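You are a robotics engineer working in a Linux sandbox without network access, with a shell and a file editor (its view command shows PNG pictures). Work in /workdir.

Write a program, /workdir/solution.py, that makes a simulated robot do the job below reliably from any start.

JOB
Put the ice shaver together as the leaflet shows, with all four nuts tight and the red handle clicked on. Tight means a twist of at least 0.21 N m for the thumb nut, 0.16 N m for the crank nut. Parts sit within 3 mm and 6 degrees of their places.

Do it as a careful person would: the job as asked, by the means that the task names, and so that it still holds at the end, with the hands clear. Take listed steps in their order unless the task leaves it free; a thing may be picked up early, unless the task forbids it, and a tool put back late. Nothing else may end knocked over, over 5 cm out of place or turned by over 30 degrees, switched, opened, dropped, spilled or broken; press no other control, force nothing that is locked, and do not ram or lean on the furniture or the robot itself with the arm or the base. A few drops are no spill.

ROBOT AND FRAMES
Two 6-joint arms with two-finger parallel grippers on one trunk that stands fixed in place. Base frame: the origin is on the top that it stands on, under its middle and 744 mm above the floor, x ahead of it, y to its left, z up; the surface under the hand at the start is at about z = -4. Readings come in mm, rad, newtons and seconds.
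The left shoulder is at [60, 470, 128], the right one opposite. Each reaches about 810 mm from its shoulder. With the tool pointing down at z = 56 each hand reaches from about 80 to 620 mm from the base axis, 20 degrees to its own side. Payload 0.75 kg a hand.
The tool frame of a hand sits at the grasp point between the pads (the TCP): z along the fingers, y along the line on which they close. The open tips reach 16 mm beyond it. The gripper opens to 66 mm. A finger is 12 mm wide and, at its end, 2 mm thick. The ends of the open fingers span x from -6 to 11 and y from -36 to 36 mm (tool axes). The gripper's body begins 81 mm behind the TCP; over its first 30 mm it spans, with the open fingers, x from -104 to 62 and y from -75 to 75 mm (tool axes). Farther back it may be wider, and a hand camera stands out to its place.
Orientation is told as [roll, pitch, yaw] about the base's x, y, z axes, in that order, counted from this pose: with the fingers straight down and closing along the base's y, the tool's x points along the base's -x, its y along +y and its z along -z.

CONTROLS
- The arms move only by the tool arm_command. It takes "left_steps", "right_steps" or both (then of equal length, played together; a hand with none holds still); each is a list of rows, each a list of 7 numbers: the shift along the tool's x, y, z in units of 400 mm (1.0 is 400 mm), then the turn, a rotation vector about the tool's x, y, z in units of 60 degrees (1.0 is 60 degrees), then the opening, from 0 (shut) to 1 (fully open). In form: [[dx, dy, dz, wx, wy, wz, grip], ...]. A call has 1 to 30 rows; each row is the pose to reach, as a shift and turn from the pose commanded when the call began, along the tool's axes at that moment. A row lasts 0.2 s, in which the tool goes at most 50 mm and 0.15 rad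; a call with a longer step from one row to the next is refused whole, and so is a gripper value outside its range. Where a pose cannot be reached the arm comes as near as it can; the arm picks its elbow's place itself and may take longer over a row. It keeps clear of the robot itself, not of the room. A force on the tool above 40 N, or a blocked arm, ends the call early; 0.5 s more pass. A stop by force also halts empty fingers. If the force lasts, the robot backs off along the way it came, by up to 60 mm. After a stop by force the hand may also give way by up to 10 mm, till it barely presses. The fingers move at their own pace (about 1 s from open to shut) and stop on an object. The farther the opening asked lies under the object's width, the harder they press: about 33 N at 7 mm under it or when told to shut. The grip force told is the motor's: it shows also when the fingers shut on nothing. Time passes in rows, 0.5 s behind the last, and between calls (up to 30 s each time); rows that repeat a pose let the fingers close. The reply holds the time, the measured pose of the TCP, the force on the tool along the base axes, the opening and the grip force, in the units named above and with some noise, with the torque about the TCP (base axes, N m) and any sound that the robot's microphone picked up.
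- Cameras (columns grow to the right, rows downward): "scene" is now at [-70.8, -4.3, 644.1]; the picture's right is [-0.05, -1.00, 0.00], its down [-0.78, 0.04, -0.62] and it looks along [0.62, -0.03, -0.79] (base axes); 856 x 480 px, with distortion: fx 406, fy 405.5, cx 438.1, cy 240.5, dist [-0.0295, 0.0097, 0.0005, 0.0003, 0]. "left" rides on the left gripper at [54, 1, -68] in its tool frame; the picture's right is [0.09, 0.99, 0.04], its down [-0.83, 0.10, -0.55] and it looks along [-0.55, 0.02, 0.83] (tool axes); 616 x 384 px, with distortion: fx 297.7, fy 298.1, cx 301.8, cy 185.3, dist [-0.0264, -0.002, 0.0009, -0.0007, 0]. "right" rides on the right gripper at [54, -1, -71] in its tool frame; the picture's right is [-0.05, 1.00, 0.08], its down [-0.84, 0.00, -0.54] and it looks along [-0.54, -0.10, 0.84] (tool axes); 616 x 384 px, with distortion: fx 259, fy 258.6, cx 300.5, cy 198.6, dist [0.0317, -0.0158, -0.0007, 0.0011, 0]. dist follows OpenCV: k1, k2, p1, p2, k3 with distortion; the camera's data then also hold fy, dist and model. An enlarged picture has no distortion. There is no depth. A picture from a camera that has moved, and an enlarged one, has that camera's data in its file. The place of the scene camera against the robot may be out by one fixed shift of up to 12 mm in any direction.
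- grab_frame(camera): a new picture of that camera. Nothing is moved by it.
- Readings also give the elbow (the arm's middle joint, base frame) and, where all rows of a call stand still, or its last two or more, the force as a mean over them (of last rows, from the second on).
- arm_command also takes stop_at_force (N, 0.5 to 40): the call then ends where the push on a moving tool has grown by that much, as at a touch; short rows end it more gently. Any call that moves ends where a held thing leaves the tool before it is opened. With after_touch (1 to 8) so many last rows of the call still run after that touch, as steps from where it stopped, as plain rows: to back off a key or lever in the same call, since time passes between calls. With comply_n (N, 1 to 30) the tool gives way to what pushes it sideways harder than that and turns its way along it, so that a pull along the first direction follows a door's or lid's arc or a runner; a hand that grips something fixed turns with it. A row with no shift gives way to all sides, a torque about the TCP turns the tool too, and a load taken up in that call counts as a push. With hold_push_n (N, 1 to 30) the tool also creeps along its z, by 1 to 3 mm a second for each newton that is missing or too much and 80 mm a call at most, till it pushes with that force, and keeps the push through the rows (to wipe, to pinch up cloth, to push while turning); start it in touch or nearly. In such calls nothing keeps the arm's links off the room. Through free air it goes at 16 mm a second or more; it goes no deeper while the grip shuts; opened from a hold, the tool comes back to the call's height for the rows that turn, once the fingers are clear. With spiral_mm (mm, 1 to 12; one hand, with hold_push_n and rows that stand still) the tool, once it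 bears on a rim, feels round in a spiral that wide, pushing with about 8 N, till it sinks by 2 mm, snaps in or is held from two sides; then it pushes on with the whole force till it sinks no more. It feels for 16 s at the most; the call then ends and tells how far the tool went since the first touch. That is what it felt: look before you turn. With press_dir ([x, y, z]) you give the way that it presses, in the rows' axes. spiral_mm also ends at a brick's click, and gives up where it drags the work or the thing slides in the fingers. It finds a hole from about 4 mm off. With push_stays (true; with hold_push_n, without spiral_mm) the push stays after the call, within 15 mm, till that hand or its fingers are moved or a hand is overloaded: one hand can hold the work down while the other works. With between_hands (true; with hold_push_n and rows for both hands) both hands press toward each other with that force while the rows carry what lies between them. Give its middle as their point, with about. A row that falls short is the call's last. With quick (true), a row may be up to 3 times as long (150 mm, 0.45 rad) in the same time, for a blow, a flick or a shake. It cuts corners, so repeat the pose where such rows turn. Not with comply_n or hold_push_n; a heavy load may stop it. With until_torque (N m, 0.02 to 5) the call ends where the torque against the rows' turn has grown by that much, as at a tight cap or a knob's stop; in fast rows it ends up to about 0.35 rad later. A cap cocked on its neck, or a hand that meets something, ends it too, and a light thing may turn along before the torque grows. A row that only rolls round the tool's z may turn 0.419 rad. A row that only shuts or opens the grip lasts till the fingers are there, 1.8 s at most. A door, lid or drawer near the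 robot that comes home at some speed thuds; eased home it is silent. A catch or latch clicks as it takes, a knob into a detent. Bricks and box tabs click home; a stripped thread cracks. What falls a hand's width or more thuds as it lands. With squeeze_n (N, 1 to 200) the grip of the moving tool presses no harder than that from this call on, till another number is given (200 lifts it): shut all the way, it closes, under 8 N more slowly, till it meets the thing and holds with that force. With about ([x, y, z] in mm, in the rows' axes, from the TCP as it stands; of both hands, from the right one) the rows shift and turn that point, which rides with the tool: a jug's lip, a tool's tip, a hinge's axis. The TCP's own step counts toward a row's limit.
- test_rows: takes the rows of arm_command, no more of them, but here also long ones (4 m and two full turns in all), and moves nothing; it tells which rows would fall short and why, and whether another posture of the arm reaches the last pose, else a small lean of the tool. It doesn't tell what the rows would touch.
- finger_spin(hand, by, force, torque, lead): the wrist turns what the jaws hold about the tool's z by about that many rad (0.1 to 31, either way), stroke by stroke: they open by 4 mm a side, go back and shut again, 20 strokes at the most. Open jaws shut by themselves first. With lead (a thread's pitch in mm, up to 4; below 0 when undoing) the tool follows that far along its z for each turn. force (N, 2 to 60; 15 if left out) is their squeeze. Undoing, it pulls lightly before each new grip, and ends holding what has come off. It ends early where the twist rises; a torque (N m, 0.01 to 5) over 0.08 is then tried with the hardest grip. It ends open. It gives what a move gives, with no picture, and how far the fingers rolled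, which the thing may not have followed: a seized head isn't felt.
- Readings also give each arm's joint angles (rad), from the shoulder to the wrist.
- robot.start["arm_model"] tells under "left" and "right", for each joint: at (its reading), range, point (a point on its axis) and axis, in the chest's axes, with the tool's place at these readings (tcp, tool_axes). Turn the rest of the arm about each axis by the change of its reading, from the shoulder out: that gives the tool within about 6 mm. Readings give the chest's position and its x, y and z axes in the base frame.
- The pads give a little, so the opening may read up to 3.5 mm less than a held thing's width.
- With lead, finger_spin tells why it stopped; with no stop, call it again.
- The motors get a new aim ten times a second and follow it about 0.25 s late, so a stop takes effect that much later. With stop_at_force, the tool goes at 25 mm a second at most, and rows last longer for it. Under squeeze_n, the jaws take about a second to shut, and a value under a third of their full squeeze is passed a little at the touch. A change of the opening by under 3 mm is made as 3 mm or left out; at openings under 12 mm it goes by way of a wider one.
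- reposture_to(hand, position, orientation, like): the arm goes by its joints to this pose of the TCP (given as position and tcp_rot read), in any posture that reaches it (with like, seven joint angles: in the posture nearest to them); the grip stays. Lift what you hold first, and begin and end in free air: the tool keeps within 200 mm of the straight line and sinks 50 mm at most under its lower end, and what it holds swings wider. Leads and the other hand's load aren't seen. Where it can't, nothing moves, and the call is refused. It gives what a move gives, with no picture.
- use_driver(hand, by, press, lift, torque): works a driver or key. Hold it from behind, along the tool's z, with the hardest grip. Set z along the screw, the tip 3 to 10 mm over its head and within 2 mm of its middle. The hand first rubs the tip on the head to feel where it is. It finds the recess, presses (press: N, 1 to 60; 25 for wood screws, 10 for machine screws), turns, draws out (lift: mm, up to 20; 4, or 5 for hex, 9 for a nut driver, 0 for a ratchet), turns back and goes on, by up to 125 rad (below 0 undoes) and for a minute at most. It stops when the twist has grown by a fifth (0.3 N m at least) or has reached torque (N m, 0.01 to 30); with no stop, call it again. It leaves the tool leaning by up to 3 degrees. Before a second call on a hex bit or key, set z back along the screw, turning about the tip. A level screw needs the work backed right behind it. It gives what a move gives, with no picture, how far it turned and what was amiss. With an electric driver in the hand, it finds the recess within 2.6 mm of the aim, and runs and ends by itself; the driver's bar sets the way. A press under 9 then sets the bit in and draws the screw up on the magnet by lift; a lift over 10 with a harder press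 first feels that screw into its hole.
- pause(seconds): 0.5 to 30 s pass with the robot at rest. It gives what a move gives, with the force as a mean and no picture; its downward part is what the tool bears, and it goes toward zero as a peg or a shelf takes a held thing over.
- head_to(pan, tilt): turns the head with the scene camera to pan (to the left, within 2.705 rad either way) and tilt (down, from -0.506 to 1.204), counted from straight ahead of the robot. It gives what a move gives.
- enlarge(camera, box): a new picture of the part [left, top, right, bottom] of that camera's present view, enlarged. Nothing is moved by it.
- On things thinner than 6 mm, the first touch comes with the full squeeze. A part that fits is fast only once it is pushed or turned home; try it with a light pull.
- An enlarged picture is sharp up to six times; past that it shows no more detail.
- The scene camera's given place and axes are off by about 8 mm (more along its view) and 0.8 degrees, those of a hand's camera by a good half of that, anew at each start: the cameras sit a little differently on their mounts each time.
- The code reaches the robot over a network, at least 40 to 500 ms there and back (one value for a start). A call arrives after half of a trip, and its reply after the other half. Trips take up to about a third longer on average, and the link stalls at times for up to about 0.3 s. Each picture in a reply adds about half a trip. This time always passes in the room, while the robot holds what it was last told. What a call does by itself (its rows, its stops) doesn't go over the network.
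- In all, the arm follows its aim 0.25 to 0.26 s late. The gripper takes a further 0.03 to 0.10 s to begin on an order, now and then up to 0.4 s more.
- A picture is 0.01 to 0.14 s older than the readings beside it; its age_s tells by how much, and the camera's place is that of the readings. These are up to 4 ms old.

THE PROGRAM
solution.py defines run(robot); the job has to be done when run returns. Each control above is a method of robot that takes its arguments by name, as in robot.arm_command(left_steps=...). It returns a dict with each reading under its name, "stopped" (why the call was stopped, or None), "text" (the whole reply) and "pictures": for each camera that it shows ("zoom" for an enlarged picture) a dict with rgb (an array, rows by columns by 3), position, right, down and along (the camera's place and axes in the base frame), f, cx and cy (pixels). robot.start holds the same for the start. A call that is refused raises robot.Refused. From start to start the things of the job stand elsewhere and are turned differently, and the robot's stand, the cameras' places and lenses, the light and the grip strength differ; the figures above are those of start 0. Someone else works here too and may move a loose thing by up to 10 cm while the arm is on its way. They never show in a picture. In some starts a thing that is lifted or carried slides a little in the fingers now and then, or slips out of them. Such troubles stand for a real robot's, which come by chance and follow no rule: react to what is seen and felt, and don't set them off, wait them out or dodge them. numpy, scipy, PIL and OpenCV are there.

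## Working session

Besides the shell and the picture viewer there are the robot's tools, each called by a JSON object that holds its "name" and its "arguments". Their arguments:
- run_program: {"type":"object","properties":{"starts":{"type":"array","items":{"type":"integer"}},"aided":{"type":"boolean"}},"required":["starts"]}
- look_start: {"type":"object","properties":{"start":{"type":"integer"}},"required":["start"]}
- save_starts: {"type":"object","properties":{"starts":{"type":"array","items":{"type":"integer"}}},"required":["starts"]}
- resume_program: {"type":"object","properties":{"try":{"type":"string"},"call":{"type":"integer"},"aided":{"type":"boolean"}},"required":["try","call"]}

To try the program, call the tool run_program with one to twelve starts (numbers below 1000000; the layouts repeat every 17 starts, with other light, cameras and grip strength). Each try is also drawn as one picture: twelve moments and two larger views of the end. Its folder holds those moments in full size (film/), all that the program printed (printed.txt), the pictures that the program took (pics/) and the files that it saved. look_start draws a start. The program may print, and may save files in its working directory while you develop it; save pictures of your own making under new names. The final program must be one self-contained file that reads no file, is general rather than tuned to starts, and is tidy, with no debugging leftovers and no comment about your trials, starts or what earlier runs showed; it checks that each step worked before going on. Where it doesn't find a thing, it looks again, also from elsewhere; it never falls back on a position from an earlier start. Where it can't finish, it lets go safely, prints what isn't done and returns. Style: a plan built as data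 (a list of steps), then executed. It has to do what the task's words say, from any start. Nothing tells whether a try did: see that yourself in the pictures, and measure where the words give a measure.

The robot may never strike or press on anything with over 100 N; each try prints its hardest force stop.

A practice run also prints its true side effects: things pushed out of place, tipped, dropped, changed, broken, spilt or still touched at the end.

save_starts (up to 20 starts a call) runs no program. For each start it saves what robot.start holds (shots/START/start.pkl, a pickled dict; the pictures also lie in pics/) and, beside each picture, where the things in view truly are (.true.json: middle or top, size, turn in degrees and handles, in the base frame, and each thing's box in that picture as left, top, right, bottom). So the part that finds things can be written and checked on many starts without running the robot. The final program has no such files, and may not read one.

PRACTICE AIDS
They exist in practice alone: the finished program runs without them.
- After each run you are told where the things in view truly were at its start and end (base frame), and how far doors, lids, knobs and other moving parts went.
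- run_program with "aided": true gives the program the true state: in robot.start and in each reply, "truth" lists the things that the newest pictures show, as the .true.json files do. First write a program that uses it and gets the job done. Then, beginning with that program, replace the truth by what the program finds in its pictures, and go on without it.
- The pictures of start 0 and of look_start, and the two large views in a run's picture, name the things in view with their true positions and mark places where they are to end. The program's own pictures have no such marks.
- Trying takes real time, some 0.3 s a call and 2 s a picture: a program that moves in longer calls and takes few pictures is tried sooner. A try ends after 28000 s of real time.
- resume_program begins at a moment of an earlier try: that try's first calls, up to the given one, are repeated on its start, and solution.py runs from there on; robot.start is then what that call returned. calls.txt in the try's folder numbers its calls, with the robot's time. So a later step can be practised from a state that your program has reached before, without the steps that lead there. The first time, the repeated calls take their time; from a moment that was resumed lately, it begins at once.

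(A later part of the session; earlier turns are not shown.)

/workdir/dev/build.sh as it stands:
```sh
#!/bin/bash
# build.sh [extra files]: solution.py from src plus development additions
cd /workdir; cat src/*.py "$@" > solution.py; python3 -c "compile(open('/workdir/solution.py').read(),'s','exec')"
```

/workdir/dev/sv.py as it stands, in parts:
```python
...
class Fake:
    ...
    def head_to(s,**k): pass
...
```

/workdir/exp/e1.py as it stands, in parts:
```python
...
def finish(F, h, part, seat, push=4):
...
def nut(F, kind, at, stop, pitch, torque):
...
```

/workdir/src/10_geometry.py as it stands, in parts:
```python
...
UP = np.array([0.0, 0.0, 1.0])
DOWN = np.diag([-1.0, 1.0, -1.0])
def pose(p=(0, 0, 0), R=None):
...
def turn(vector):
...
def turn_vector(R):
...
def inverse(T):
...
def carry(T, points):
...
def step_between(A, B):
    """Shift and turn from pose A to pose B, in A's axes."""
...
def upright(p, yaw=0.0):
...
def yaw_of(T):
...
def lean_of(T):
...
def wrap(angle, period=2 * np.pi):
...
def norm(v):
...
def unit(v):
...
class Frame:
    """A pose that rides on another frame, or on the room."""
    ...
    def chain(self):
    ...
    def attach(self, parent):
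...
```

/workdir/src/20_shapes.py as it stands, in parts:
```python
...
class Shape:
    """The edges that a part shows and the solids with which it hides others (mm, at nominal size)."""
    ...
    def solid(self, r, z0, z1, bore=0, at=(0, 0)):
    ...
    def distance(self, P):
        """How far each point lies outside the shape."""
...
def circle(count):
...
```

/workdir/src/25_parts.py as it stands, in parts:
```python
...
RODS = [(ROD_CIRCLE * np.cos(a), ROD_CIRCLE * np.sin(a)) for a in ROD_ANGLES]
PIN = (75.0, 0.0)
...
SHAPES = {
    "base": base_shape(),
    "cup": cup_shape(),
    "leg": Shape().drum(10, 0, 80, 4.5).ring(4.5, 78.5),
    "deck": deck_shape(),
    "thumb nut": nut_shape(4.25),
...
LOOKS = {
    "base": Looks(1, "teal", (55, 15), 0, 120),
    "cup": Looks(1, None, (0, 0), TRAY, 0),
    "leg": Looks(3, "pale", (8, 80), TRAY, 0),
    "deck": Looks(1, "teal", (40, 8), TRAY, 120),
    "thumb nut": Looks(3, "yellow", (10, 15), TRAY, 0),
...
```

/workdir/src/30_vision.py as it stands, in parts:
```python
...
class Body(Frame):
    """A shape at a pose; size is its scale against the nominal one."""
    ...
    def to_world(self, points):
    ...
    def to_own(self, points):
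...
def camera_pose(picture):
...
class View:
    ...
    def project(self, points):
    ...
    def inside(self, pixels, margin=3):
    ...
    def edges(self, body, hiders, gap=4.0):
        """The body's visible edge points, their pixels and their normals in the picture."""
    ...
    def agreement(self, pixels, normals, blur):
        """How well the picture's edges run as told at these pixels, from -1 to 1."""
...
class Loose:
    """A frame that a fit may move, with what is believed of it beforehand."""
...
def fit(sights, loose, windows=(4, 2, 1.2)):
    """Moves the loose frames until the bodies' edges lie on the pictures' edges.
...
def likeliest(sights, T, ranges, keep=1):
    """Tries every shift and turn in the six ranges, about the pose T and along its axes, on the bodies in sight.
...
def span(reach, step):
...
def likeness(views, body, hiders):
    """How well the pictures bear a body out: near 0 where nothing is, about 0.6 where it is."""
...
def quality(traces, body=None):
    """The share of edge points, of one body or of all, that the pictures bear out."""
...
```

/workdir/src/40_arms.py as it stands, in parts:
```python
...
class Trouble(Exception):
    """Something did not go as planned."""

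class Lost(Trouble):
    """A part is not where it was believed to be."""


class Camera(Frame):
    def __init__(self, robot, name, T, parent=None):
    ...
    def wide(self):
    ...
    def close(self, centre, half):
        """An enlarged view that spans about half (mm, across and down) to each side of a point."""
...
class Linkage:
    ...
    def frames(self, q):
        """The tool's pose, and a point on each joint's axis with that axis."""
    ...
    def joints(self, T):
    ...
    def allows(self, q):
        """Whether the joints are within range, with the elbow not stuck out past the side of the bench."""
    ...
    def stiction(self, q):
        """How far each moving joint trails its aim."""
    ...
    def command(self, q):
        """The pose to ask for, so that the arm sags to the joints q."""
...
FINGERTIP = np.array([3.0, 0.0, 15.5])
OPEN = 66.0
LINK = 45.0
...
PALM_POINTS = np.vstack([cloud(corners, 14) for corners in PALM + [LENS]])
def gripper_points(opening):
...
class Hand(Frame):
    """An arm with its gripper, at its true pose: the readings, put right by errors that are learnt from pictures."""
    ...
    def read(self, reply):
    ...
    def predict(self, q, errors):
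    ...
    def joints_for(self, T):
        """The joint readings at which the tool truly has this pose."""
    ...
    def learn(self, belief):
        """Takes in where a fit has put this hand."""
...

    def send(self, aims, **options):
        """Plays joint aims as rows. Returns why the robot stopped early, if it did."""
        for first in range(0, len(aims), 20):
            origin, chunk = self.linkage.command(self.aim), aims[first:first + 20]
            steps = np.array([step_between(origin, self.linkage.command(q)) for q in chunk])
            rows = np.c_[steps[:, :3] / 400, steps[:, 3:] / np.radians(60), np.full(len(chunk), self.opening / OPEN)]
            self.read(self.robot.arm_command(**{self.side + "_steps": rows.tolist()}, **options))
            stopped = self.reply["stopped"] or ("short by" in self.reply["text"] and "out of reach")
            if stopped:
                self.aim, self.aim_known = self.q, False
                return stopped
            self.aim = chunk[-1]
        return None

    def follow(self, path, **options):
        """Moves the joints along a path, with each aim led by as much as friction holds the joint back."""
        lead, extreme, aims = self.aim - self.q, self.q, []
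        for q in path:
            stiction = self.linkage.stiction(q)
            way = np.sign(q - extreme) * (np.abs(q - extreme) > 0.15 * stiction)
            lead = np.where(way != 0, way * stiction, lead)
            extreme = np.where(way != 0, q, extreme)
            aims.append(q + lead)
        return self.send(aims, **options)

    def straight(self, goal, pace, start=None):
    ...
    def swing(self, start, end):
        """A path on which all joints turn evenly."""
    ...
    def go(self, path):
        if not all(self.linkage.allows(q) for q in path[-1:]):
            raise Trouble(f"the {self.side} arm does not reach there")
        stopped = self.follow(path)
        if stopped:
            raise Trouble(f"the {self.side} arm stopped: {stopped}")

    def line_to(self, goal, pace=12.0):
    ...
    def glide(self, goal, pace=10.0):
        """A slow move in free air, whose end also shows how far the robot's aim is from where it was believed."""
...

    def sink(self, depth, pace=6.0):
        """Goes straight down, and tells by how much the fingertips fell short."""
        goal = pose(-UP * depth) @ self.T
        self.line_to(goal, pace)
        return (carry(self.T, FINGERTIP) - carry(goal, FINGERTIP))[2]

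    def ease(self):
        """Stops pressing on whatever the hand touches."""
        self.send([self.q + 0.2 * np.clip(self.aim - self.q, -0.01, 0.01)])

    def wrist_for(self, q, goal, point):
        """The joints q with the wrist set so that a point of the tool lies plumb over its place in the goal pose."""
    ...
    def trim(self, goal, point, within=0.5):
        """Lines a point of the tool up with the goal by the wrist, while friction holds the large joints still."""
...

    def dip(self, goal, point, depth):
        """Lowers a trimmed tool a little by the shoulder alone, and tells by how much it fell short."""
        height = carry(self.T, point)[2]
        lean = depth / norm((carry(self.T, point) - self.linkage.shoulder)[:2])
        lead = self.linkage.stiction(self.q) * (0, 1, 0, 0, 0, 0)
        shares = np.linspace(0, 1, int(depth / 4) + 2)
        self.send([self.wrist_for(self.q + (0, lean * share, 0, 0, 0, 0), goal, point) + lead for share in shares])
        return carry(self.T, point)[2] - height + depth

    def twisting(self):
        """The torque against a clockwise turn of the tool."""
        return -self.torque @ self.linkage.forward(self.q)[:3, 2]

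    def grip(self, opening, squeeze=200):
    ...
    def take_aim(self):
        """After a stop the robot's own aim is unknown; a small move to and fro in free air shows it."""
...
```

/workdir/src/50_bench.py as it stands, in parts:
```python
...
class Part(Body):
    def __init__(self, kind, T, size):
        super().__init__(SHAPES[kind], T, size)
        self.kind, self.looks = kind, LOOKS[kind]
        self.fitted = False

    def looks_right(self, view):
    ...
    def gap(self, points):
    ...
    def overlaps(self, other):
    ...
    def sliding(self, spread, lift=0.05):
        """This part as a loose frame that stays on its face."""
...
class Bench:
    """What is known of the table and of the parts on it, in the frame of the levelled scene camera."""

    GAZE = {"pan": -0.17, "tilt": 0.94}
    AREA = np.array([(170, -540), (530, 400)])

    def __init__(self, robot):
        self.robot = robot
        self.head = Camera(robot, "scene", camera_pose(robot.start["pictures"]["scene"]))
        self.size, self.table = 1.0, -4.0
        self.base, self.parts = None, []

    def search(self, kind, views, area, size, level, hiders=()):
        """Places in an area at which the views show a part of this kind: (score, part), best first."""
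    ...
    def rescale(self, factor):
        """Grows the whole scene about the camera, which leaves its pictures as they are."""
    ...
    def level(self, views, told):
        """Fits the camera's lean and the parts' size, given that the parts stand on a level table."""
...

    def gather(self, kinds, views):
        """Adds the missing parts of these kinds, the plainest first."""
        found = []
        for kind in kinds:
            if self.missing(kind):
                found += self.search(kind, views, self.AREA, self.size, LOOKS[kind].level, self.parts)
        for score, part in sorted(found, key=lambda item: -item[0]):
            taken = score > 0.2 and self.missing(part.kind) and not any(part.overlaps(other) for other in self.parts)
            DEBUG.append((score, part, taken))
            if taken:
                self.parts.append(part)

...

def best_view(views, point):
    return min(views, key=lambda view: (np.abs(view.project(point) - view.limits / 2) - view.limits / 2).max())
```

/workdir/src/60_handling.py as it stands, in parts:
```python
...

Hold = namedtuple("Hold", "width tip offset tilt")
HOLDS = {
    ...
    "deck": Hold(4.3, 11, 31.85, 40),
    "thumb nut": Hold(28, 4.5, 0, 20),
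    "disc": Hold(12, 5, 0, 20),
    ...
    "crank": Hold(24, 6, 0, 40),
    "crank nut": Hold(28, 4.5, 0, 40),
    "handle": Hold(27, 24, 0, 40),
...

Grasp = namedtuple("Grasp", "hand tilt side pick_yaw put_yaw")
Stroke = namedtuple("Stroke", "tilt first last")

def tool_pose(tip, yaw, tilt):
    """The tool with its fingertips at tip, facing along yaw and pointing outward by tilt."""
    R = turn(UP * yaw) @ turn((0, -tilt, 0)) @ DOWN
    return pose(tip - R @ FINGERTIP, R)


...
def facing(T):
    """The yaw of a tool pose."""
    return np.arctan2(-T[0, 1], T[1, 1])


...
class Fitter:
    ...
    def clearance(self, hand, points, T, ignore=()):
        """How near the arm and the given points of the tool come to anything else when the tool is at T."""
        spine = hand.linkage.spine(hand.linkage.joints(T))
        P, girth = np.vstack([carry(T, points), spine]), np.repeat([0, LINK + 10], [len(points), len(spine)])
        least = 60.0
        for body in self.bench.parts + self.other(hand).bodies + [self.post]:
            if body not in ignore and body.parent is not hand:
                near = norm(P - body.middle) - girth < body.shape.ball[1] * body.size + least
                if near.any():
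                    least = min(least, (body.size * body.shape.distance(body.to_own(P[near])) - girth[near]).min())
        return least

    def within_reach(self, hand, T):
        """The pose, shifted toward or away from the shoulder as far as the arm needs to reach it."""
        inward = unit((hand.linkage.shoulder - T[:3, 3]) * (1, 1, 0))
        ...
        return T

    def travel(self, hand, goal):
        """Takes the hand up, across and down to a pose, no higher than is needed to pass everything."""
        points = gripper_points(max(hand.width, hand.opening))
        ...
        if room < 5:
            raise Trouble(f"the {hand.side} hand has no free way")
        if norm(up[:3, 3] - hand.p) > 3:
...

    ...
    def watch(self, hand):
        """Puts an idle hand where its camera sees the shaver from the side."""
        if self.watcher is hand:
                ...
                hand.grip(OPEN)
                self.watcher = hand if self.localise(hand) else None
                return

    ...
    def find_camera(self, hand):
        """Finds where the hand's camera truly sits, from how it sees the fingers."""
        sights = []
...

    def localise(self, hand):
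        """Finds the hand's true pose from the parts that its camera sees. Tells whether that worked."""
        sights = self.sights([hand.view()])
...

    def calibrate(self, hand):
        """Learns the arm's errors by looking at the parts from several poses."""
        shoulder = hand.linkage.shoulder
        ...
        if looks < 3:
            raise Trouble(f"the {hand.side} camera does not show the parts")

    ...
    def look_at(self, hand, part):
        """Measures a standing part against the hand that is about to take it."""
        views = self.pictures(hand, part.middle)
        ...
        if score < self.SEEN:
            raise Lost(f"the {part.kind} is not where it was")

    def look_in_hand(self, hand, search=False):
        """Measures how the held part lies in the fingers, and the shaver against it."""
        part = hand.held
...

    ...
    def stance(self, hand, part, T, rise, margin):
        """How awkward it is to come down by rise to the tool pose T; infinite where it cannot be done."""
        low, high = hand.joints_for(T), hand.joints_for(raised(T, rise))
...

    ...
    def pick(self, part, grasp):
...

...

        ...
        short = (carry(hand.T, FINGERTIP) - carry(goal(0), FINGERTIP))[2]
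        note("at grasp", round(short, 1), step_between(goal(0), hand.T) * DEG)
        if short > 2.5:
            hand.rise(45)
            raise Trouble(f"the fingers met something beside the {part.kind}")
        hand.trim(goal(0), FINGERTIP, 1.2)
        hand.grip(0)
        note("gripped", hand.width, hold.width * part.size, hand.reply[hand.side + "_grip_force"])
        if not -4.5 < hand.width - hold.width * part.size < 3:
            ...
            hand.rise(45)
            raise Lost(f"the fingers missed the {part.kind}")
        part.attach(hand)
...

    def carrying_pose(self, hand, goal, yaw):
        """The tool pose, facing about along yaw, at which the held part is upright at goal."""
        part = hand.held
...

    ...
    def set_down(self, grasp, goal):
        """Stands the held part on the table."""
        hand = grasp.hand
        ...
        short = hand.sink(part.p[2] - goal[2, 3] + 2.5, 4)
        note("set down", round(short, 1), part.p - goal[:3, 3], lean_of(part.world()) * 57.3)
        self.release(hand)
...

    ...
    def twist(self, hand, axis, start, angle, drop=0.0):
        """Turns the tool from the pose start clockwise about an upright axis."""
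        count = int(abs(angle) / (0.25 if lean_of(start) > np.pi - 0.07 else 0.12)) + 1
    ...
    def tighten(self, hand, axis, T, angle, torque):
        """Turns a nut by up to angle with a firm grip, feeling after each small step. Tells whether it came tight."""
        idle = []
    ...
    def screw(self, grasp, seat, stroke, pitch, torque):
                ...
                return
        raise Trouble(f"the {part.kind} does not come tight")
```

```bash
cd /workdir && mkdir -p old && cp -r src exp old/ && python3 - <<'E'
p='src/40_arms.py'; s=open(p).read()
i=s.index('    def send(self'); j=s.index('    def follow(self')
s=s[:i]+'''    def send(self, aims, **options):
        """Plays joint aims as rows."""
        short, limits = [], (45, 0.4 if options.get("quick") else 0.14)
        for before, after in zip([self.aim] + aims, aims):
            step = step_between(self.linkage.command(before), self.linkage.command(after))
            short += list(np.linspace(before, after, int((norm(step.reshape(2, 3)) / limits).max()) + 2)[1:])
        for first in range(0, len(short), 20):
            origin, chunk = self.linkage.command(self.aim), short[first:first + 20]
            steps = np.array([step_between(origin, self.linkage.command(q)) for q in chunk])
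            rows = np.c_[steps[:, :3] / 400, steps[:, 3:] / np.radians(60), np.full(len(chunk), self.opening / OPEN)]
            try:
                self.read(self.robot.arm_command(**{self.side + "_steps": rows.tolist()}, **options))
            except self.robot.Refused as refusal:
                raise Trouble(f"the {self.side} arm refused: {refusal}")
            stopped = self.reply["stopped"] or ("short by" in self.reply["text"] and "out of reach")
            if stopped:
                self.aim, self.aim_known = self.q, False
                raise Trouble(f"the {self.side} arm stopped: {stopped}")
            self.aim = chunk[-1]

'''+s[j:]
s=s.replace("        return self.send(aims, **options)\n","        self.send(aims, **options)\n")
s=s.replace('''        if not all(self.linkage.allows(q) for q in path[-1:]):
            raise Trouble(f"the {self.side} arm does not reach there")
        stopped = self.follow(path)
        if stopped:
            raise Trouble(f"the {self.side} arm stopped: {stopped}")
''','''        if not self.linkage.allows(path[-1]):
            raise Trouble(f"the {self.side} arm does not reach there")
        self.follow(path)
''')
i=s.index('    def sink(self'); j=s.index('    def ease(self')
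s=s[:i]+s[j:]
i=s.index('    def dip(self'); j=s.index('    def twisting(self')
s=s[:i]+'''    def lowered(self, goal, point, depth):
        """The aim that lowers a point of the tool by the shoulder alone, with the wrist keeping it over the goal."""
        shoulder = np.eye(6)[1]
        lean = depth / norm((carry(self.T, point) - self.linkage.shoulder)[:2])
        return self.wrist_for(self.q + shoulder * lean, goal, point) + shoulder * self.linkage.stiction(self.q)

    def above(self, goal, point=FINGERTIP):
        return (carry(self.T, point) - carry(goal, point))[2]

    def dip(self, goal, point):
        """Lowers a trimmed tool the last few millimetres to the goal."""
        depth = max(self.above(goal, point), 0)
        self.send([self.lowered(goal, point, way) for way in np.linspace(0, depth, int(depth / 4) + 2)])

    def wiggle(self, goal, point, depth):
        """Circles and rocks the tool while it bears down lightly, so that a caught part finds its way."""
        aim, phase = self.lowered(goal, point, depth), np.arange(1, 19) * np.pi / 3
        swell = np.sin(phase / 6) ** 2
        self.send(list(aim + np.c_[np.zeros((18, 3)), 0.016 * np.cos(phase), 0.016 * np.sin(phase),
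                                   0.05 * np.sin(1.5 * phase)] * np.sqrt(swell)[:, None]))

    def press(self, goal, point, force):
        """Presses straight down at the goal, with each joint led by as much as it gives under that force."""
        q = self.joints_for(goal)
        told, points, axes = self.linkage.frames(q)
        torques = np.cross(axes, carry(told, point) - points) @ UP * -force / 1000
        aim = q + self.linkage.SOFTNESS * torques + self.linkage.stiction(q) * (0, 0.6, 0.6, 0, 0, 0)
        self.send([(self.aim + aim) / 2, aim, aim])

'''+s[j:]
s=s.replace('''class Lost(Trouble):
    """A part is not where it was believed to be."""


''','')
open(p,'w').write(s)

p='src/50_bench.py'; s=open(p).read()
i=s.index('    def gather(self'); j=s.index('def best_view')
s=s[:i]+'''    def gather(self, kinds, views, hiders=()):
        """Adds the missing parts of these kinds, the plainest first."""
        found = []
        for kind in kinds:
            if self.missing(kind):
                found += self.search(kind, views, self.AREA, self.size, LOOKS[kind].level, [*self.parts, *hiders])
        for score, part in sorted(found, key=lambda item: -item[0]):
            if score > self.PLAIN and self.missing(part.kind) and not any(part.overlaps(other) for other in self.parts):
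                self.parts.append(part)
                note(score < 0.5 or hiders, "found", part.kind, score, part.p)

    def missing(self, kind):
        return LOOKS[kind].count - sum(part.kind == kind for part in self.parts)

    def fitted(self, kind):
        return next(part for part in self.shaver() if part.kind == kind)

    def shaver(self):
        return [part for part in self.parts if self.base in part.chain()]

    def loose(self):
        return [part for part in self.parts if part.parent is None and part is not self.base]

    def tiles(self):
        return [self.head.close(np.array([x, y, 0.0]), (230, 130)) for x in (140, 300, 480) for y in (250, -70, -390)]

    def survey(self):
        self.robot.head_to(**self.GAZE)
        self.head.wide()
        told = camera_pose(self.head.picture)
        self.head.T, self.parts = told.copy(), []
        views = self.tiles()
        middle = np.array([(200, -240), (480, 80)])
        _, base = max((self.search("base", views, middle, size, 0)[0] for size in (0.95, 1.0, 1.06)), key=lambda item: item[0])
        base.T = upright(base.p, wrap(yaw_of(base.T) + np.pi / 2, 2 * np.pi / 3) - np.pi / 2)
        self.base, self.parts, self.size = base, [base], base.size
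        self.level(views, told)
        for kinds in (["deck", "head", "disc", "chamber"], list(LOOKS), list(LOOKS)):
            self.gather(kinds, views)
            self.level(views, told)

    def find_shaver(self, views, hiders):
        """Finds the base again, with all that is on it."""
        base, tries = self.base, []
        start, area = base.T, base.p[:2] + [[-140], [140]]
        for place in [base.p] + [part.p for _, part in self.search("base", views, area, self.size, 0, hiders)[:2]]:
            base.T = upright((*place[:2], start[2, 3]), yaw_of(start))
            sights = [(best_view(views, base.middle), self.shaver(), self.shaver() + hiders)]
            move, = likeliest(sights, base.T, [span(6, 2), span(6, 2), 0, 0, 0, span(1.05, 0.035)])
            base.T = move @ base.T
            tries.append((quality(fit(sights, [base.sliding(5)], (5, 3, 2, 1.5))), base.T))
        base.T = max(tries, key=lambda item: item[0])[1]
        note(norm(step_between(start, base.T) * DEG) > 2, "shaver", [round(t[0], 2) for t in tries], step_between(start, base.T) * DEG)

    def review(self, hiders):
        """Looks the table over again, and finds whatever is no longer where it was."""
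        views = self.tiles()
        self.find_shaver(views, hiders)
        for part in self.loose():
            view, start = best_view(views, part.middle), part.T
            fit([(view, [part], self.parts + hiders)], [part.sliding(3)])
            if likeness([view], part, self.parts + hiders) < self.PLAIN:
                note(True, "gone", part.kind, likeness([view], part, self.parts + hiders), start[:3, 3])
                self.parts.remove(part)
        self.gather(list(LOOKS), views, hiders)

    def is_bare(self, spot):
        """Whether the table is free of anything around a spot."""
        view = self.head.close(spot, (140, 80))
        pixels = view.project(np.vstack([spot + circle(24) * radius for radius in (8, 16, 24, 32, 40)]))
        if not view.inside(pixels).all():
            return False
        colours = view.smooth[tuple(pixels.astype(int).T[::-1])]
        return bool(np.percentile(norm(unit(colours) - unit(np.median(view.smooth, (0, 1)))), 97) < 0.08)


'''+s[j:]
s=s.replace("    AREA = np.array([(170, -540), (530, 400)])\n","    AREA = np.array([(90, -620), (600, 460)])\n    PLAIN = 0.4\n").replace("        self.fitted = False\n","")
open(p,'w').write(s)
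E
rm src/60_handling.py
cat > src/60_cell.py <<'E'
# ---------------------------------------------------------------- two hands at the bench

def tool_pose(tip, yaw, tilt):
    """The tool with its fingertips at tip, facing along yaw and pointing outward by tilt."""
    R = turn(UP * yaw) @ turn((0, -tilt, 0)) @ DOWN
    return pose(tip - R @ FINGERTIP, R)


def facing(T):
    """The yaw of a tool pose."""
    return np.arctan2(-T[0, 1], T[1, 1])


def raised(T, height):
    return pose(UP * height) @ T


class Cell:
    """Moves the hands about the bench, and keeps track of them and of the parts with all three cameras."""

    SEEN = 0.33

    def __init__(self, robot):
        self.bench = Bench(robot)
        self.right, self.left = self.hands = [Hand(robot, side, self.bench.head) for side in ("right", "left")]
        self.post = Body(Shape().solid(55, -20, 75).solid(30, 0, 600, 0, (-15, 0)), np.eye(4))
        self.watcher = None

    def other(self, hand):
        return self.left if hand is self.right else self.right

    def sights(self, views, bodies=None):
        bodies = self.bench.parts if bodies is None else bodies
        everything = self.bench.parts + self.left.bodies + self.right.bodies
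        lenses = {hand.camera: hand.bodies[2:] for hand in self.hands}
        return [(view, bodies, [body for body in everything if body not in lenses.get(view.camera, ())])
                for view in views]

    def seen(self, views, part):
        """How well each view bears a part out."""
        return np.array([likeness([view], part, hiders) for view, _, hiders in self.sights(views)])

    # room to move

    def clearance(self, hand, points, T, ignore=()):
        """How near the arm and the given points of the tool come to anything else when the tool is at T."""
        spine = hand.linkage.spine(hand.linkage.joints(T))
        P, girth = np.vstack([carry(T, points), spine]), np.repeat([0, LINK + 10], [len(points), len(spine)])
        least = 60.0
        for body in self.bench.parts + self.other(hand).bodies + [self.post]:
            if body not in ignore and body.parent is not hand:
                near = norm(P - body.middle) - girth < body.shape.ball[1] * body.size + least
                if near.any():
                    least = min(least, (body.size * body.shape.distance(body.to_own(P[near])) - girth[near]).min())
        return least

    def within_reach(self, hand, T):
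        """The pose, shifted toward or away from the shoulder as far as the arm needs to reach it."""
        inward = unit((hand.linkage.shoulder - T[:3, 3]) * (1, 1, 0))
        for shift in sorted(range(-120, 200, 5), key=abs):
            q = hand.joints_for(pose(inward * shift) @ T)
            if q[2] > 0.33 and hand.linkage.allows(q):
                return pose(inward * shift) @ T
        return T

    def lift(self, hand, height):
        hand.line_to(self.within_reach(hand, raised(hand.T, height)))

    def travel(self, hand, goal):
        """Takes the hand up, across and down to a pose, no higher than is needed to pass everything."""
        points = gripper_points(max(hand.width, hand.opening))
        if hand.held:
            points = np.vstack([points, carry(hand.held.T, hand.held.shape.points() * hand.held.size)])
        routes = []
        for height in max(hand.p[2], goal[2, 3]) + np.arange(0, 260, 20):
            up, over = (self.within_reach(hand, raised(T, height - T[2, 3])) for T in (hand.T, goal))
            ends = hand.joints_for(up), hand.joints_for(over)
            across = hand.swing(*ends)
            poses = [hand.predict(q, hand.errors) for q in np.linspace(*ends, 2 * len(across))]
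            room = min(self.clearance(hand, points, T) for T in poses) if hand.linkage.allows(ends[1]) else 0
            routes.append((room, up, across))
            if room > 18 or height > 340:
                break
        room, up, across = max(routes, key=lambda route: route[0])
        if room < 5:
            raise Trouble(f"the {hand.side} hand has no free way")
        if norm(up[:3, 3] - hand.p) > 3:
            hand.line_to(up, 25)
        hand.take_aim()
        hand.go(across)
        if norm(goal[:3, 3] - hand.p) > 6:
            hand.glide(goal, 18)

    def park(self, hand):
        if self.watcher is hand:
            self.watcher = None
        goal = pose(hand.linkage.shoulder + (180, 0, 130), DOWN)
        if norm(goal[:3, 3] - hand.p) > 30:
            self.travel(hand, goal)

    def watch(self, hand):
        """Puts an idle hand where its camera sees the shaver from the side."""
        if self.watcher is hand:
            return
        base = self.bench.base.p
        way = base - hand.linkage.shoulder
        for aside, tilt in product(np.arange(0, 1.3, 0.15), (0.75, 0.55)):
            yaw = np.arctan2(way[1], way[0]) - aside * np.sign(way[1])
            goal = tool_pose(carry(upright(base, yaw), (-360 * tilt, 0, 185)), yaw, tilt)
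            if hand.linkage.allows(hand.joints_for(raised(goal, 60))) and self.clearance(hand, gripper_points(OPEN), goal) > 35:
                self.travel(hand, goal)
                hand.grip(OPEN)
                self.watcher = hand
                self.localise(hand)
                return

    # learning the robot's errors

    def find_camera(self, hand):
        """Finds where the hand's camera truly sits, from how it sees the fingers."""
        sights = []
        for opening in (12, 38, OPEN):
            hand.grip(opening)
            sights.append((hand.view(), [Body(finger.shape, finger.T, parent=hand) for finger in hand.fingers], []))
        tries = []
        for move in likeliest(sights, hand.T, [span(9, 1.0), span(9, 1.0), span(9, 1.5), 0, 0, 0], 3):
            hand.camera.T = inverse(move @ hand.T) @ hand.T @ hand.mount
            traces = fit(sights, [Loose(hand.camera, [5] * 3 + [0.008] * 3, hand.mount)], (5, 3, 2, 1.5))
            tries.append((quality(traces), hand.camera.T))
        hand.camera.T = max(tries, key=lambda item: item[0])[1]
        note(False, "camera", hand.side, [round(t[0], 2) for t in tries], step_between(hand.mount, hand.camera.T))

    def localise(self, hand):
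        """Finds the hand's true pose from the parts that its camera sees. Tells whether that worked."""
        sights = self.sights([hand.view()], self.bench.shaver() + self.bench.loose())
        belief, tries = hand.belief(), []
        doubt = 3.2 * np.sqrt(np.diag(np.linalg.inv(belief.weight))[3:].max()) + 0.025
        ranges = [0, 0, 0, span(doubt, 0.011), span(doubt, 0.011), span(doubt / 2, 0.03)]
        for move in likeliest(sights, hand.camera.world(), ranges, 3 if doubt > 0.07 else 1):
            hand.T = inverse(move) @ belief.mean
            traces = fit(sights, [belief], (7, 5, 3, 2, 1.2))
            tries.append((quality(traces), hand.T, belief.covariance))
        score, hand.T, belief.covariance = max(tries, key=lambda item: item[0])
        note(score < 0.5, "localise", hand.side, round(doubt, 3), score, step_between(belief.mean, hand.T) * DEG)
        if score < 0.42:
            hand.T = belief.mean
            return False
        hand.learn(belief)
        return True

    def calibrate(self, hand):
        """Learns the arm's errors by looking at the parts from several poses."""
        shoulder = hand.linkage.shoulder
        near = np.mean([part.p for part in self.bench.parts if abs(part.p[1] - shoulder[1]) < 350], 0)
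        base, outward = self.bench.base.p, -np.sign(shoulder[1])
        looks = 0
        for target, back, height, yaw, tilt in 2 * ((near, 60, 200, 0.0, 0), (near, 30, 160, 1.1, 0), (near, 130, 160, 0.2, 0.2),
                                                    (base, 170, 200, 0.9, 0.35), (base, 150, 170, 0.3, 0.1)):
            if looks < 5:
                goal = tool_pose(carry(upright(target, yaw * outward), (-back, 0, height)), yaw * outward, tilt)
                self.travel(hand, self.within_reach(hand, goal))
                looks += self.localise(hand)
        self.park(hand)
        if looks < 3:
            raise Trouble(f"the {hand.side} camera does not show the parts")

    def get_bearings(self):
        """Finds the parts and the robot's own errors; the arms' travel then gives the scene its true scale."""
        for hand in self.hands:
            self.park(hand)
            self.find_camera(hand)
        self.bench.survey()
        for hand in self.hands:
            self.calibrate(hand)
        stretch = 1 + np.average([hand.errors[Hand.SCALE] for hand in self.hands],
                                 weights=[1 / hand.covariance[Hand.SCALE, Hand.SCALE] for hand in self.hands])
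        self.bench.rescale(1 / stretch)
        for hand in self.hands:
            hand.errors[Hand.SCALE] = (1 + hand.errors[Hand.SCALE]) / stretch - 1
            hand.T = hand.predict(hand.q, hand.errors)
        note(True, "size", self.bench.size * 100, "table", self.bench.table, "parts", len(self.bench.parts))

    # seeing

    def pictures(self, hand, focus):
        views = [hand.view(), self.bench.head.close(focus - UP * 10, (150, 85))]
        if self.watcher and norm((focus - self.bench.base.p)[:2]) < 110:
            views.append(self.watcher.view(focus - UP * 20, (140, 90)))
        return views

    def adjust(self, views, part, frame, spread, ranges=None, others=()):
        """Fits the hands that took the views, the shaver, and a frame that carries a part.

        With ranges, the frame is first searched for that far about its believed pose.
        Returns how well each view then bears the part out.
        """
        hands = [hand for hand in self.hands if any(view.camera is hand.camera for view in views)]
        beliefs = [hand.belief() for hand in hands]
        loose = beliefs + [self.bench.base.sliding(1.0), *others]
        fit(self.sights(views, [other for other in self.bench.parts if other is not part]), loose, (7, 4, 2))
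        if ranges:
            sights, start, world, tries = self.sights(views, [part]), frame.T, frame.world(), []
            for move in [np.eye(4)] + likeliest(sights, world, ranges, 3):
                frame.T = start @ inverse(world) @ move @ world
                guess = Loose(frame, spread)
                fit(sights, [guess], (5, 3, 2))
                tries.append(((self.seen(views, part).clip(0) ** 2).sum() * (1.0 if tries else 1.06), guess.mean, frame.T))
            _, mean, frame.T = max(tries, key=lambda item: item[0])
            note(norm(step_between(start, frame.T) * DEG) > 3, "search", part.kind, np.array([t[0] for t in tries]), step_between(start, frame.T) * DEG)
        else:
            mean = frame.T
        loose.append(Loose(frame, spread, mean))
        traces = fit(self.sights(views), loose, (4, 2, 1.2))
        shown(views, traces, loose)
        for hand, belief in zip(hands, beliefs):
            hand.learn(belief)
        self.expect_near(views[1], part)
        return self.seen(views, part)

    def expect_near(self, view, part):
        """Makes sure that what is believed to stand about a part is still there."""
        (_, _, hiders), = self.sights([view])
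        for group in [self.bench.shaver()] + [[other] for other in self.bench.loose() if other is not part]:
            found = [view.edges(body, hiders, 3.0) for body in group]
            scores = np.concatenate([view.agreement(pixels, normals, 1.2) for _, pixels, normals, _ in found])
            if len(scores) > 120 * len(group) and view.inside(view.project(group[-1].middle)) and scores.mean() < 0.17:
                raise Trouble(f"the {group[0].kind} is not where it was")

    def look_at(self, hand, part, search=False):
        """Measures a standing part against the hand that is about to take it."""
        spread = [2, 2, 1.5, 1e-4, 1e-4, 0.04 if part.looks.period else 1e-4]
        ranges = search and [span(12, 1.5), span(12, 1.5), span(9, 3), 0, 0, 0]
        seen = self.adjust(self.pictures(hand, part.middle), part, part, spread, ranges)
        note(seen[0] < 0.42, "seen", part.kind, seen)
        if seen[0] < self.SEEN:
            raise Trouble(f"the {part.kind} is not where it was")

E
cat > src/70_fitter.py <<'E'
# ---------------------------------------------------------------- handling

Hold = namedtuple("Hold", "width tip offset tilt")
HOLDS = {
    "cup": Hold(1, 37, 29.4, 30),
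    "leg": Hold(20, 60, 0, 20),
    "deck": Hold(4.3, 11, 31.85, 40),
    "thumb nut": Hold(28, 4.5, 0, 20),
    "disc": Hold(12, 5, 0, 20),
    "chamber": Hold(58, 46, 0, 30),
    "pusher": Hold(14, 68, 0, 40),
    "head": Hold(58, 9.5, 0, 40),
    "bush": Hold(30, 16, 0, 40),
    "crank": Hold(24, 6, 0, 40),
    "crank nut": Hold(28, 4.5, 0, 30),
    "handle": Hold(27, 24, 0, 40),
}

Grasp = namedtuple("Grasp", "hand tilt side pick_yaw put_yaw")
Stroke = namedtuple("Stroke", "tilt first last")


def holding_pose(part, at, yaw, tilt, side=1):
    hold = HOLDS[part.kind]
    tip = np.array([6.5 * np.tan(tilt), side * hold.offset * part.size, hold.tip * part.size + 4 * np.sin(tilt)])
    return tool_pose(carry(upright(at, yaw), tip), yaw, tilt)


def carrying_pose(part, goal, yaw):
    """The tool pose, facing about along yaw, at which the held part is upright at goal."""
    twist = wrap(yaw - facing(goal @ inverse(part.T)))
    if part.looks.period:
        twist -= wrap(twist, np.radians(part.looks.period))
    return goal @ upright((0, 0, 0), twist) @ inverse(part.T)


def opening_for(part, margin):
    return min(HOLDS[part.kind].width * part.size + 2 * margin, OPEN)


def twisted(T, axis, angle, drop=0.0):
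    """A pose turned clockwise about an upright axis, and lowered."""
    return upright(axis - UP * drop, -angle) @ pose(-axis) @ T


class Fitter(Cell):
    """Takes parts and fits them to the shaver."""

    LEAD = 1.25 / (2 * np.pi)

    def __init__(self, robot):
        super().__init__(robot)
        self.mounted, self.grasp, self.shunned = {}, None, []

    def seat(self, place, gate=None):
        """Where a part belongs, lined up with what it has to pass at a gate."""
        height = self.bench.fitted(place.support).to_world((*place.at, place.height))[2]
        kind, above = gate or (place.gates[-1][0], 0)
        guide = self.bench.fitted(kind)
        x, y, _ = guide.to_world((*place.at, (height - guide.p[2]) / guide.size + above))
        return upright((x, y, height), yaw_of(self.bench.base.T))

    def holds(self, hand, part):
        width = HOLDS[part.kind].width * part.size
        return hand.opening == 0 and max(width - 4.5, 0.7) < hand.width < width + 3.5

    def look_in_hand(self, hand, guide=None):
        """Measures how the held part lies in the fingers, and the shaver against it."""
        part, others = hand.held, []
        if not self.holds(hand, part):
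            raise Trouble(f"the {part.kind} has left the hand")
        if guide and guide is not self.bench.base:
            lean = 0.008 if guide.kind in LEANING else 1e-4
            others.append(Loose(guide, [0.4, 0.4, 0.2, lean, lean, 0.01 if guide.looks.period else 1e-4]))
        views = self.pictures(hand, part.p)
        pinch = Frame(pose(FINGERTIP), hand)
        rock = span(0.1, 0.025) if HOLDS[part.kind].offset else 0
        swivel = span(0.15, 0.025) if part.looks.period else 0
        ranges = [span(3, 1.5), 0, np.arange(-3, 8, 1.5), rock, span(0.3, 0.03), swivel]
        lean = 0.008 if "nut" in part.kind else 0.03
        spread = [1.2, 0.5, 1.2, lean, lean, 0.03 if part.looks.period else 0.003]
        part.attach(pinch)
        try:
            seen = self.adjust(views, part, pinch, spread, ranges, others)
        finally:
            part.attach(hand)
        note(seen.max() < 0.42, "held", part.kind, seen)
        if seen.max() < self.SEEN:
            raise Trouble(f"the {part.kind} is not seen in the hand")

    # choosing a grasp

    def stance(self, hand, part, T, rise, margin):
        """How awkward it is to come down by rise to the tool pose T; infinite where it cannot be done."""
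        low, high = hand.joints_for(T), hand.joints_for(raised(T, rise))
        if not (hand.linkage.allows(low) and hand.linkage.allows(high)) or high[2] < 0.42 or abs(low[5]) > 2.7:
            return np.inf
        points = gripper_points(opening_for(part, margin))
        room = min(self.clearance(hand, points, raised(T, height), [part] + self.other(hand).bodies)
                   for height in (0, rise / 2, rise))
        if room < 1.5:
            return np.inf
        return 12 / room + 8 * max(0.8 - high[2], 0) + 0.3 * abs(low[5]) + abs(low[3])

    def choose(self, hand, part, start, goal, rise):
        """The least awkward grasp with which this hand can take a part at start and put it at goal, or None."""
        hold, period = HOLDS[part.kind], np.radians(part.looks.period)
        yaws = np.radians(np.arange(-180, 180, 15))
        turned = yaw_of(start) - yaw_of(goal) if period else 0.0
        shunned = sum(6 * np.cos(yaws + turned - yaw) ** 4 for at, yaw in self.shunned if norm(at - start[:3, 3]) < 15)
        options = []
        for tilt, side in product(np.radians(np.arange(0, hold.tilt + 1, 10)), (1, -1) if hold.offset else (1,)):
            put = np.array([self.stance(hand, part, holding_pose(part, goal[:3, 3], yaw, tilt, side), rise, 4)
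                            for yaw in yaws])
            if np.isfinite(put).any():
                pick = np.array([self.stance(hand, part, holding_pose(part, start[:3, 3], yaw + turned, tilt, side), 55, 6)
                                 for yaw in yaws])
                cost = (0.7 * pick + shunned)[:, None] + put + 3 * tilt
                if period:
                    cost[np.abs(wrap(yaws[:, None] - yaws, period)) > 0.01] = np.inf
                i, j = np.unravel_index(cost.argmin(), cost.shape)
                options.append((cost[i, j], Grasp(hand, tilt, side, yaws[i] + turned, yaws[j])))
        cost, grasp = min(options, key=lambda option: option[0], default=(np.inf, None))
        note(False, "choose", hand.side, part.kind, cost, grasp and np.degrees([grasp.tilt, grasp.pick_yaw, grasp.put_yaw]))
        return grasp if np.isfinite(cost) else None

    # taking and putting down

    def pick(self, part, grasp):
        hand, hold = grasp.hand, HOLDS[part.kind]

        def goal(height):
            return raised(holding_pose(part, part.p, grasp.pick_yaw, grasp.tilt, grasp.side), height)

        if self.watcher is hand:
            self.watcher = None
        if not self.watcher or self.clearance(hand, PALM_POINTS, goal(100), self.bench.parts + [self.post]) < 55:
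            self.park(self.other(hand))
        hand.grip(opening_for(part, 6))
        self.travel(hand, goal(55))
        self.look_at(hand, part, search=True)
        hand.glide(goal(21))
        self.look_at(hand, part)
        hand.line_to(goal(0), 6)
        note(hand.above(goal(0)) > 2, "at grasp", part.kind, hand.above(goal(0)), step_between(goal(0), hand.T) * DEG)
        if hand.above(goal(0)) > 2:
            hand.dip(goal(0), FINGERTIP)
        self.shunned.append((part.p, grasp.pick_yaw))
        if hand.above(goal(0)) > 2.5:
            raise Trouble(f"the fingers met something beside the {part.kind}")
        hand.trim(goal(0), FINGERTIP, 1.2)
        hand.grip(0)
        note(False, "gripped", hand.width, hold.width * part.size, hand.reply[hand.side + "_grip_force"])
        if not self.holds(hand, part):
            raise Trouble(f"the fingers missed the {part.kind}")
        part.attach(hand)
        part.T[1, 3] = -grasp.side * hold.offset * part.size
        hand.held, self.grasp = part, grasp
        self.shunned.pop()
        self.lift(hand, 30)
        self.look_in_hand(hand)

    def release(self, hand, parent=None):
        part, hand.held = hand.held, None
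        part.attach(parent)
        self.back_off(hand, part)

    def back_off(self, hand, part):
        hand.ease()
        hand.grip(opening_for(part, 4))
        self.lift(hand, max(part.to_world(part.shape.corners)[:, 2]) + 25 - carry(hand.T, FINGERTIP)[2])

    def spots(self):
        """Bare places on the table between the arms."""
        for x, y in product((125, 150), (0, -50, 50, -100, 100)):
            spot = np.array([x, y, self.bench.table])
            if min(part.gap([spot + UP * 10]) for part in self.bench.parts) > 45 and self.bench.is_bare(spot):
                yield spot

    def set_down(self, hand, goal, yaw):
        """Stands the held part on the table."""
        part = hand.held
        self.travel(hand, raised(carrying_pose(part, goal, yaw), 35))
        self.look_in_hand(hand)
        hand.glide(raised(carrying_pose(part, goal, yaw), 7))
        for _ in range(3):
            if hand.above(carrying_pose(part, goal, yaw)) > 1:
                hand.dip(raised(carrying_pose(part, goal, yaw), -2), part.T[:3, 3])
        note(abs(part.p[2] - goal[2, 3]) > 1.5, "set down", part.p - goal[:3, 3], lean_of(part.world()) * 57.3)
        self.release(hand)
        part.T = upright((*part.p[:2], goal[2, 3]), yaw_of(part.T))

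    def fetch(self, place):
        """Takes a part for this place with a hand that can fit it, passing it across the table if need be."""
        parts = sorted((part for part in self.bench.loose() if part.kind == place.kind), key=lambda part: norm(part.p))
        if not parts:
            raise Trouble(f"no {place.kind} is in sight")
        seat, rise = self.seat(place), self.headroom(place)
        part = next((part for part in parts if norm((part.p - self.bench.base.p)[:2]) < 110), parts[0])
        for hand in self.hands:
            grasp = self.choose(hand, part, part.T, seat, rise)
            if grasp:
                return self.pick(part, grasp)
        for spot in self.spots():
            for (taker, giver), yaw in product((self.hands, self.hands[::-1]), (0, 1.5, -1.5)[:3 if part.looks.period else 1]):
                between = upright(spot, yaw_of(part.T) + yaw)
                first = self.choose(giver, part, part.T, between, 55)
                second = first and self.choose(taker, part, between, seat, rise)
                if second:
                    self.park(taker)
                    self.pick(part, first)
                    self.set_down(giver, between, first.put_yaw)
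                    return self.pick(part, second)
        raise Trouble(f"the {place.kind} is out of reach")

    # fitting

    def headroom(self, place):
        """How far over its seat a part is brought first."""
        return place.gates[0][1] * self.bench.size + 25

    def work_down(self, hand, goal, within=1.8):
        """Lowers the held part a short way, wiggling it if it catches. Tells whether it got there."""
        point = hand.held.T[:3, 3]
        hand.dip(goal, point)
        for depth in (2.5, 4.5):
            if hand.above(goal, point) > within:
                note(True, "caught", hand.held.kind, hand.above(goal, point), carry(hand.T, point) - carry(goal, point), hand.force)
                hand.wiggle(goal, point, depth)
                hand.dip(goal, point)
        return hand.above(goal, point) < within + 0.5

    def insert(self, place):
        """Brings the held part down to its seat, lining it up before each narrow place."""
        hand = self.grasp.hand
        part, size = hand.held, self.bench.size

        def goal(gate, height):
            return raised(carrying_pose(part, self.seat(place, gate), self.grasp.put_yaw), height)

        def slide(gate, height):
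            """Goes down in stages, so that a jam shows before it is forced."""
            now = hand.above(goal(gate, 0))
            for stage in np.linspace(now, height, int(abs(now - height) / 20) + 2)[1:]:
                hand.line_to(goal(gate, stage), 7)
                if hand.above(goal(gate, stage)) > 5 and not self.work_down(hand, goal(gate, stage), 3):
                    raise Trouble(f"the {part.kind} jams")

        def enter(gate):
            for _ in range(4):
                slide(gate, gate[1] * size + 7)
                for _ in range(3):
                    hand.trim(goal(gate, 0), part.T[:3, 3])
                    self.look_in_hand(hand, self.bench.fitted(gate[0]))
                    miss = part.p - self.seat(place, gate)[:3, 3]
                    note(False, "over the gate", gate, miss, lean_of(part.world()) * 57.3)
                    askew = norm(turn_vector(inverse(hand.T) @ goal(gate, 0))) > 0.04
                    if askew or miss[2] < gate[1] * size + 1:
                        hand.line_to(goal(gate, gate[1] * size + 7), 7)
                    elif norm(miss[:2]) < 0.7:
                        break
                if self.work_down(hand, goal(gate, max(gate[1] - 7, place.rest) * size)):
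                    return
            raise Trouble(f"the {part.kind} does not go in")

        over = self.within_reach(hand, goal(place.gates[0], self.headroom(place)))
        top = max(other.to_world(other.shape.corners)[:, 2].max() for other in self.bench.shaver())
        clear = max(top + 15 - carry(over, part.T[:3, 3])[2], 0)
        self.travel(hand, self.within_reach(hand, raised(over, clear)))
        self.watch(self.other(hand))
        self.look_in_hand(hand)
        hand.line_to(self.within_reach(hand, goal(place.gates[0], self.headroom(place) - 4)))
        for gate in place.gates:
            enter(gate)
        rest = place.rest * size
        if hand.above(goal(None, rest)) > 12:
            slide(None, rest + 6)
            hand.trim(goal(None, 0), part.T[:3, 3], 0.8)
        for _ in range(3):
            self.work_down(hand, goal(None, rest - 1), 3)
            self.look_in_hand(hand)
            miss = part.p - self.seat(place)[:3, 3]
            note(abs(miss[2] - rest) > 1.2, "down", part.kind, miss, lean_of(part.world()) * 57.3)
            if miss[2] < rest + 2:
                return
        raise Trouble(f"the {part.kind} does not go home")

    def inspect(self, hand, place, part):
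        """Measures a part on the shaver, and tells how far it is over its seat."""
        spread = [1, 1, 1.5, 0.03, 0.03, 0.03 if part.looks.period else 1e-4]
        if "nut" in part.kind:
            spread = [0.4, 0.4, 1.5, 1e-4, 1e-4, 1e-4]
        views = self.pictures(hand, part.middle)
        seen = self.adjust(views, part, part, spread, [span(3, 1.5), span(3, 1.5), span(10, 1.0), 0, 0, 0])
        miss, lean = part.p - self.seat(place)[:3, 3], lean_of(part.world())
        note(False, "inspect", part.kind, seen, miss, lean * 57.3)
        if seen.max() < self.SEEN or norm(miss[:2]) > 2.8 or lean > 0.09 or miss[2] > place.rest * part.size + 2.5:
            note(True, "inspect", part.kind, seen, miss, lean * 57.3)
            del self.mounted[place]
            part.attach(None)
            raise Trouble(f"the {part.kind} does not sit right")
        if part.kind not in LEANING:
            part.T = upright(part.T[:3, 3] + part.T[:3, 2] * (1, 1, 0) * part.shape.ball[0][2], yaw_of(part.T))
        return miss[2]

    def mount(self, place):
        """Takes a part and puts it in its place."""
        if place not in self.mounted:
            if not any(hand.held for hand in self.hands):
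                self.fetch(place)
            self.insert(place)
            hand = self.grasp.hand
            if place.finish:
                place.finish(self, hand, place)
            self.mounted[place] = hand.held
            self.release(hand, self.bench.base)
        self.inspect(self.grasp.hand, place, self.mounted[place])

    def click(self, hand, place):
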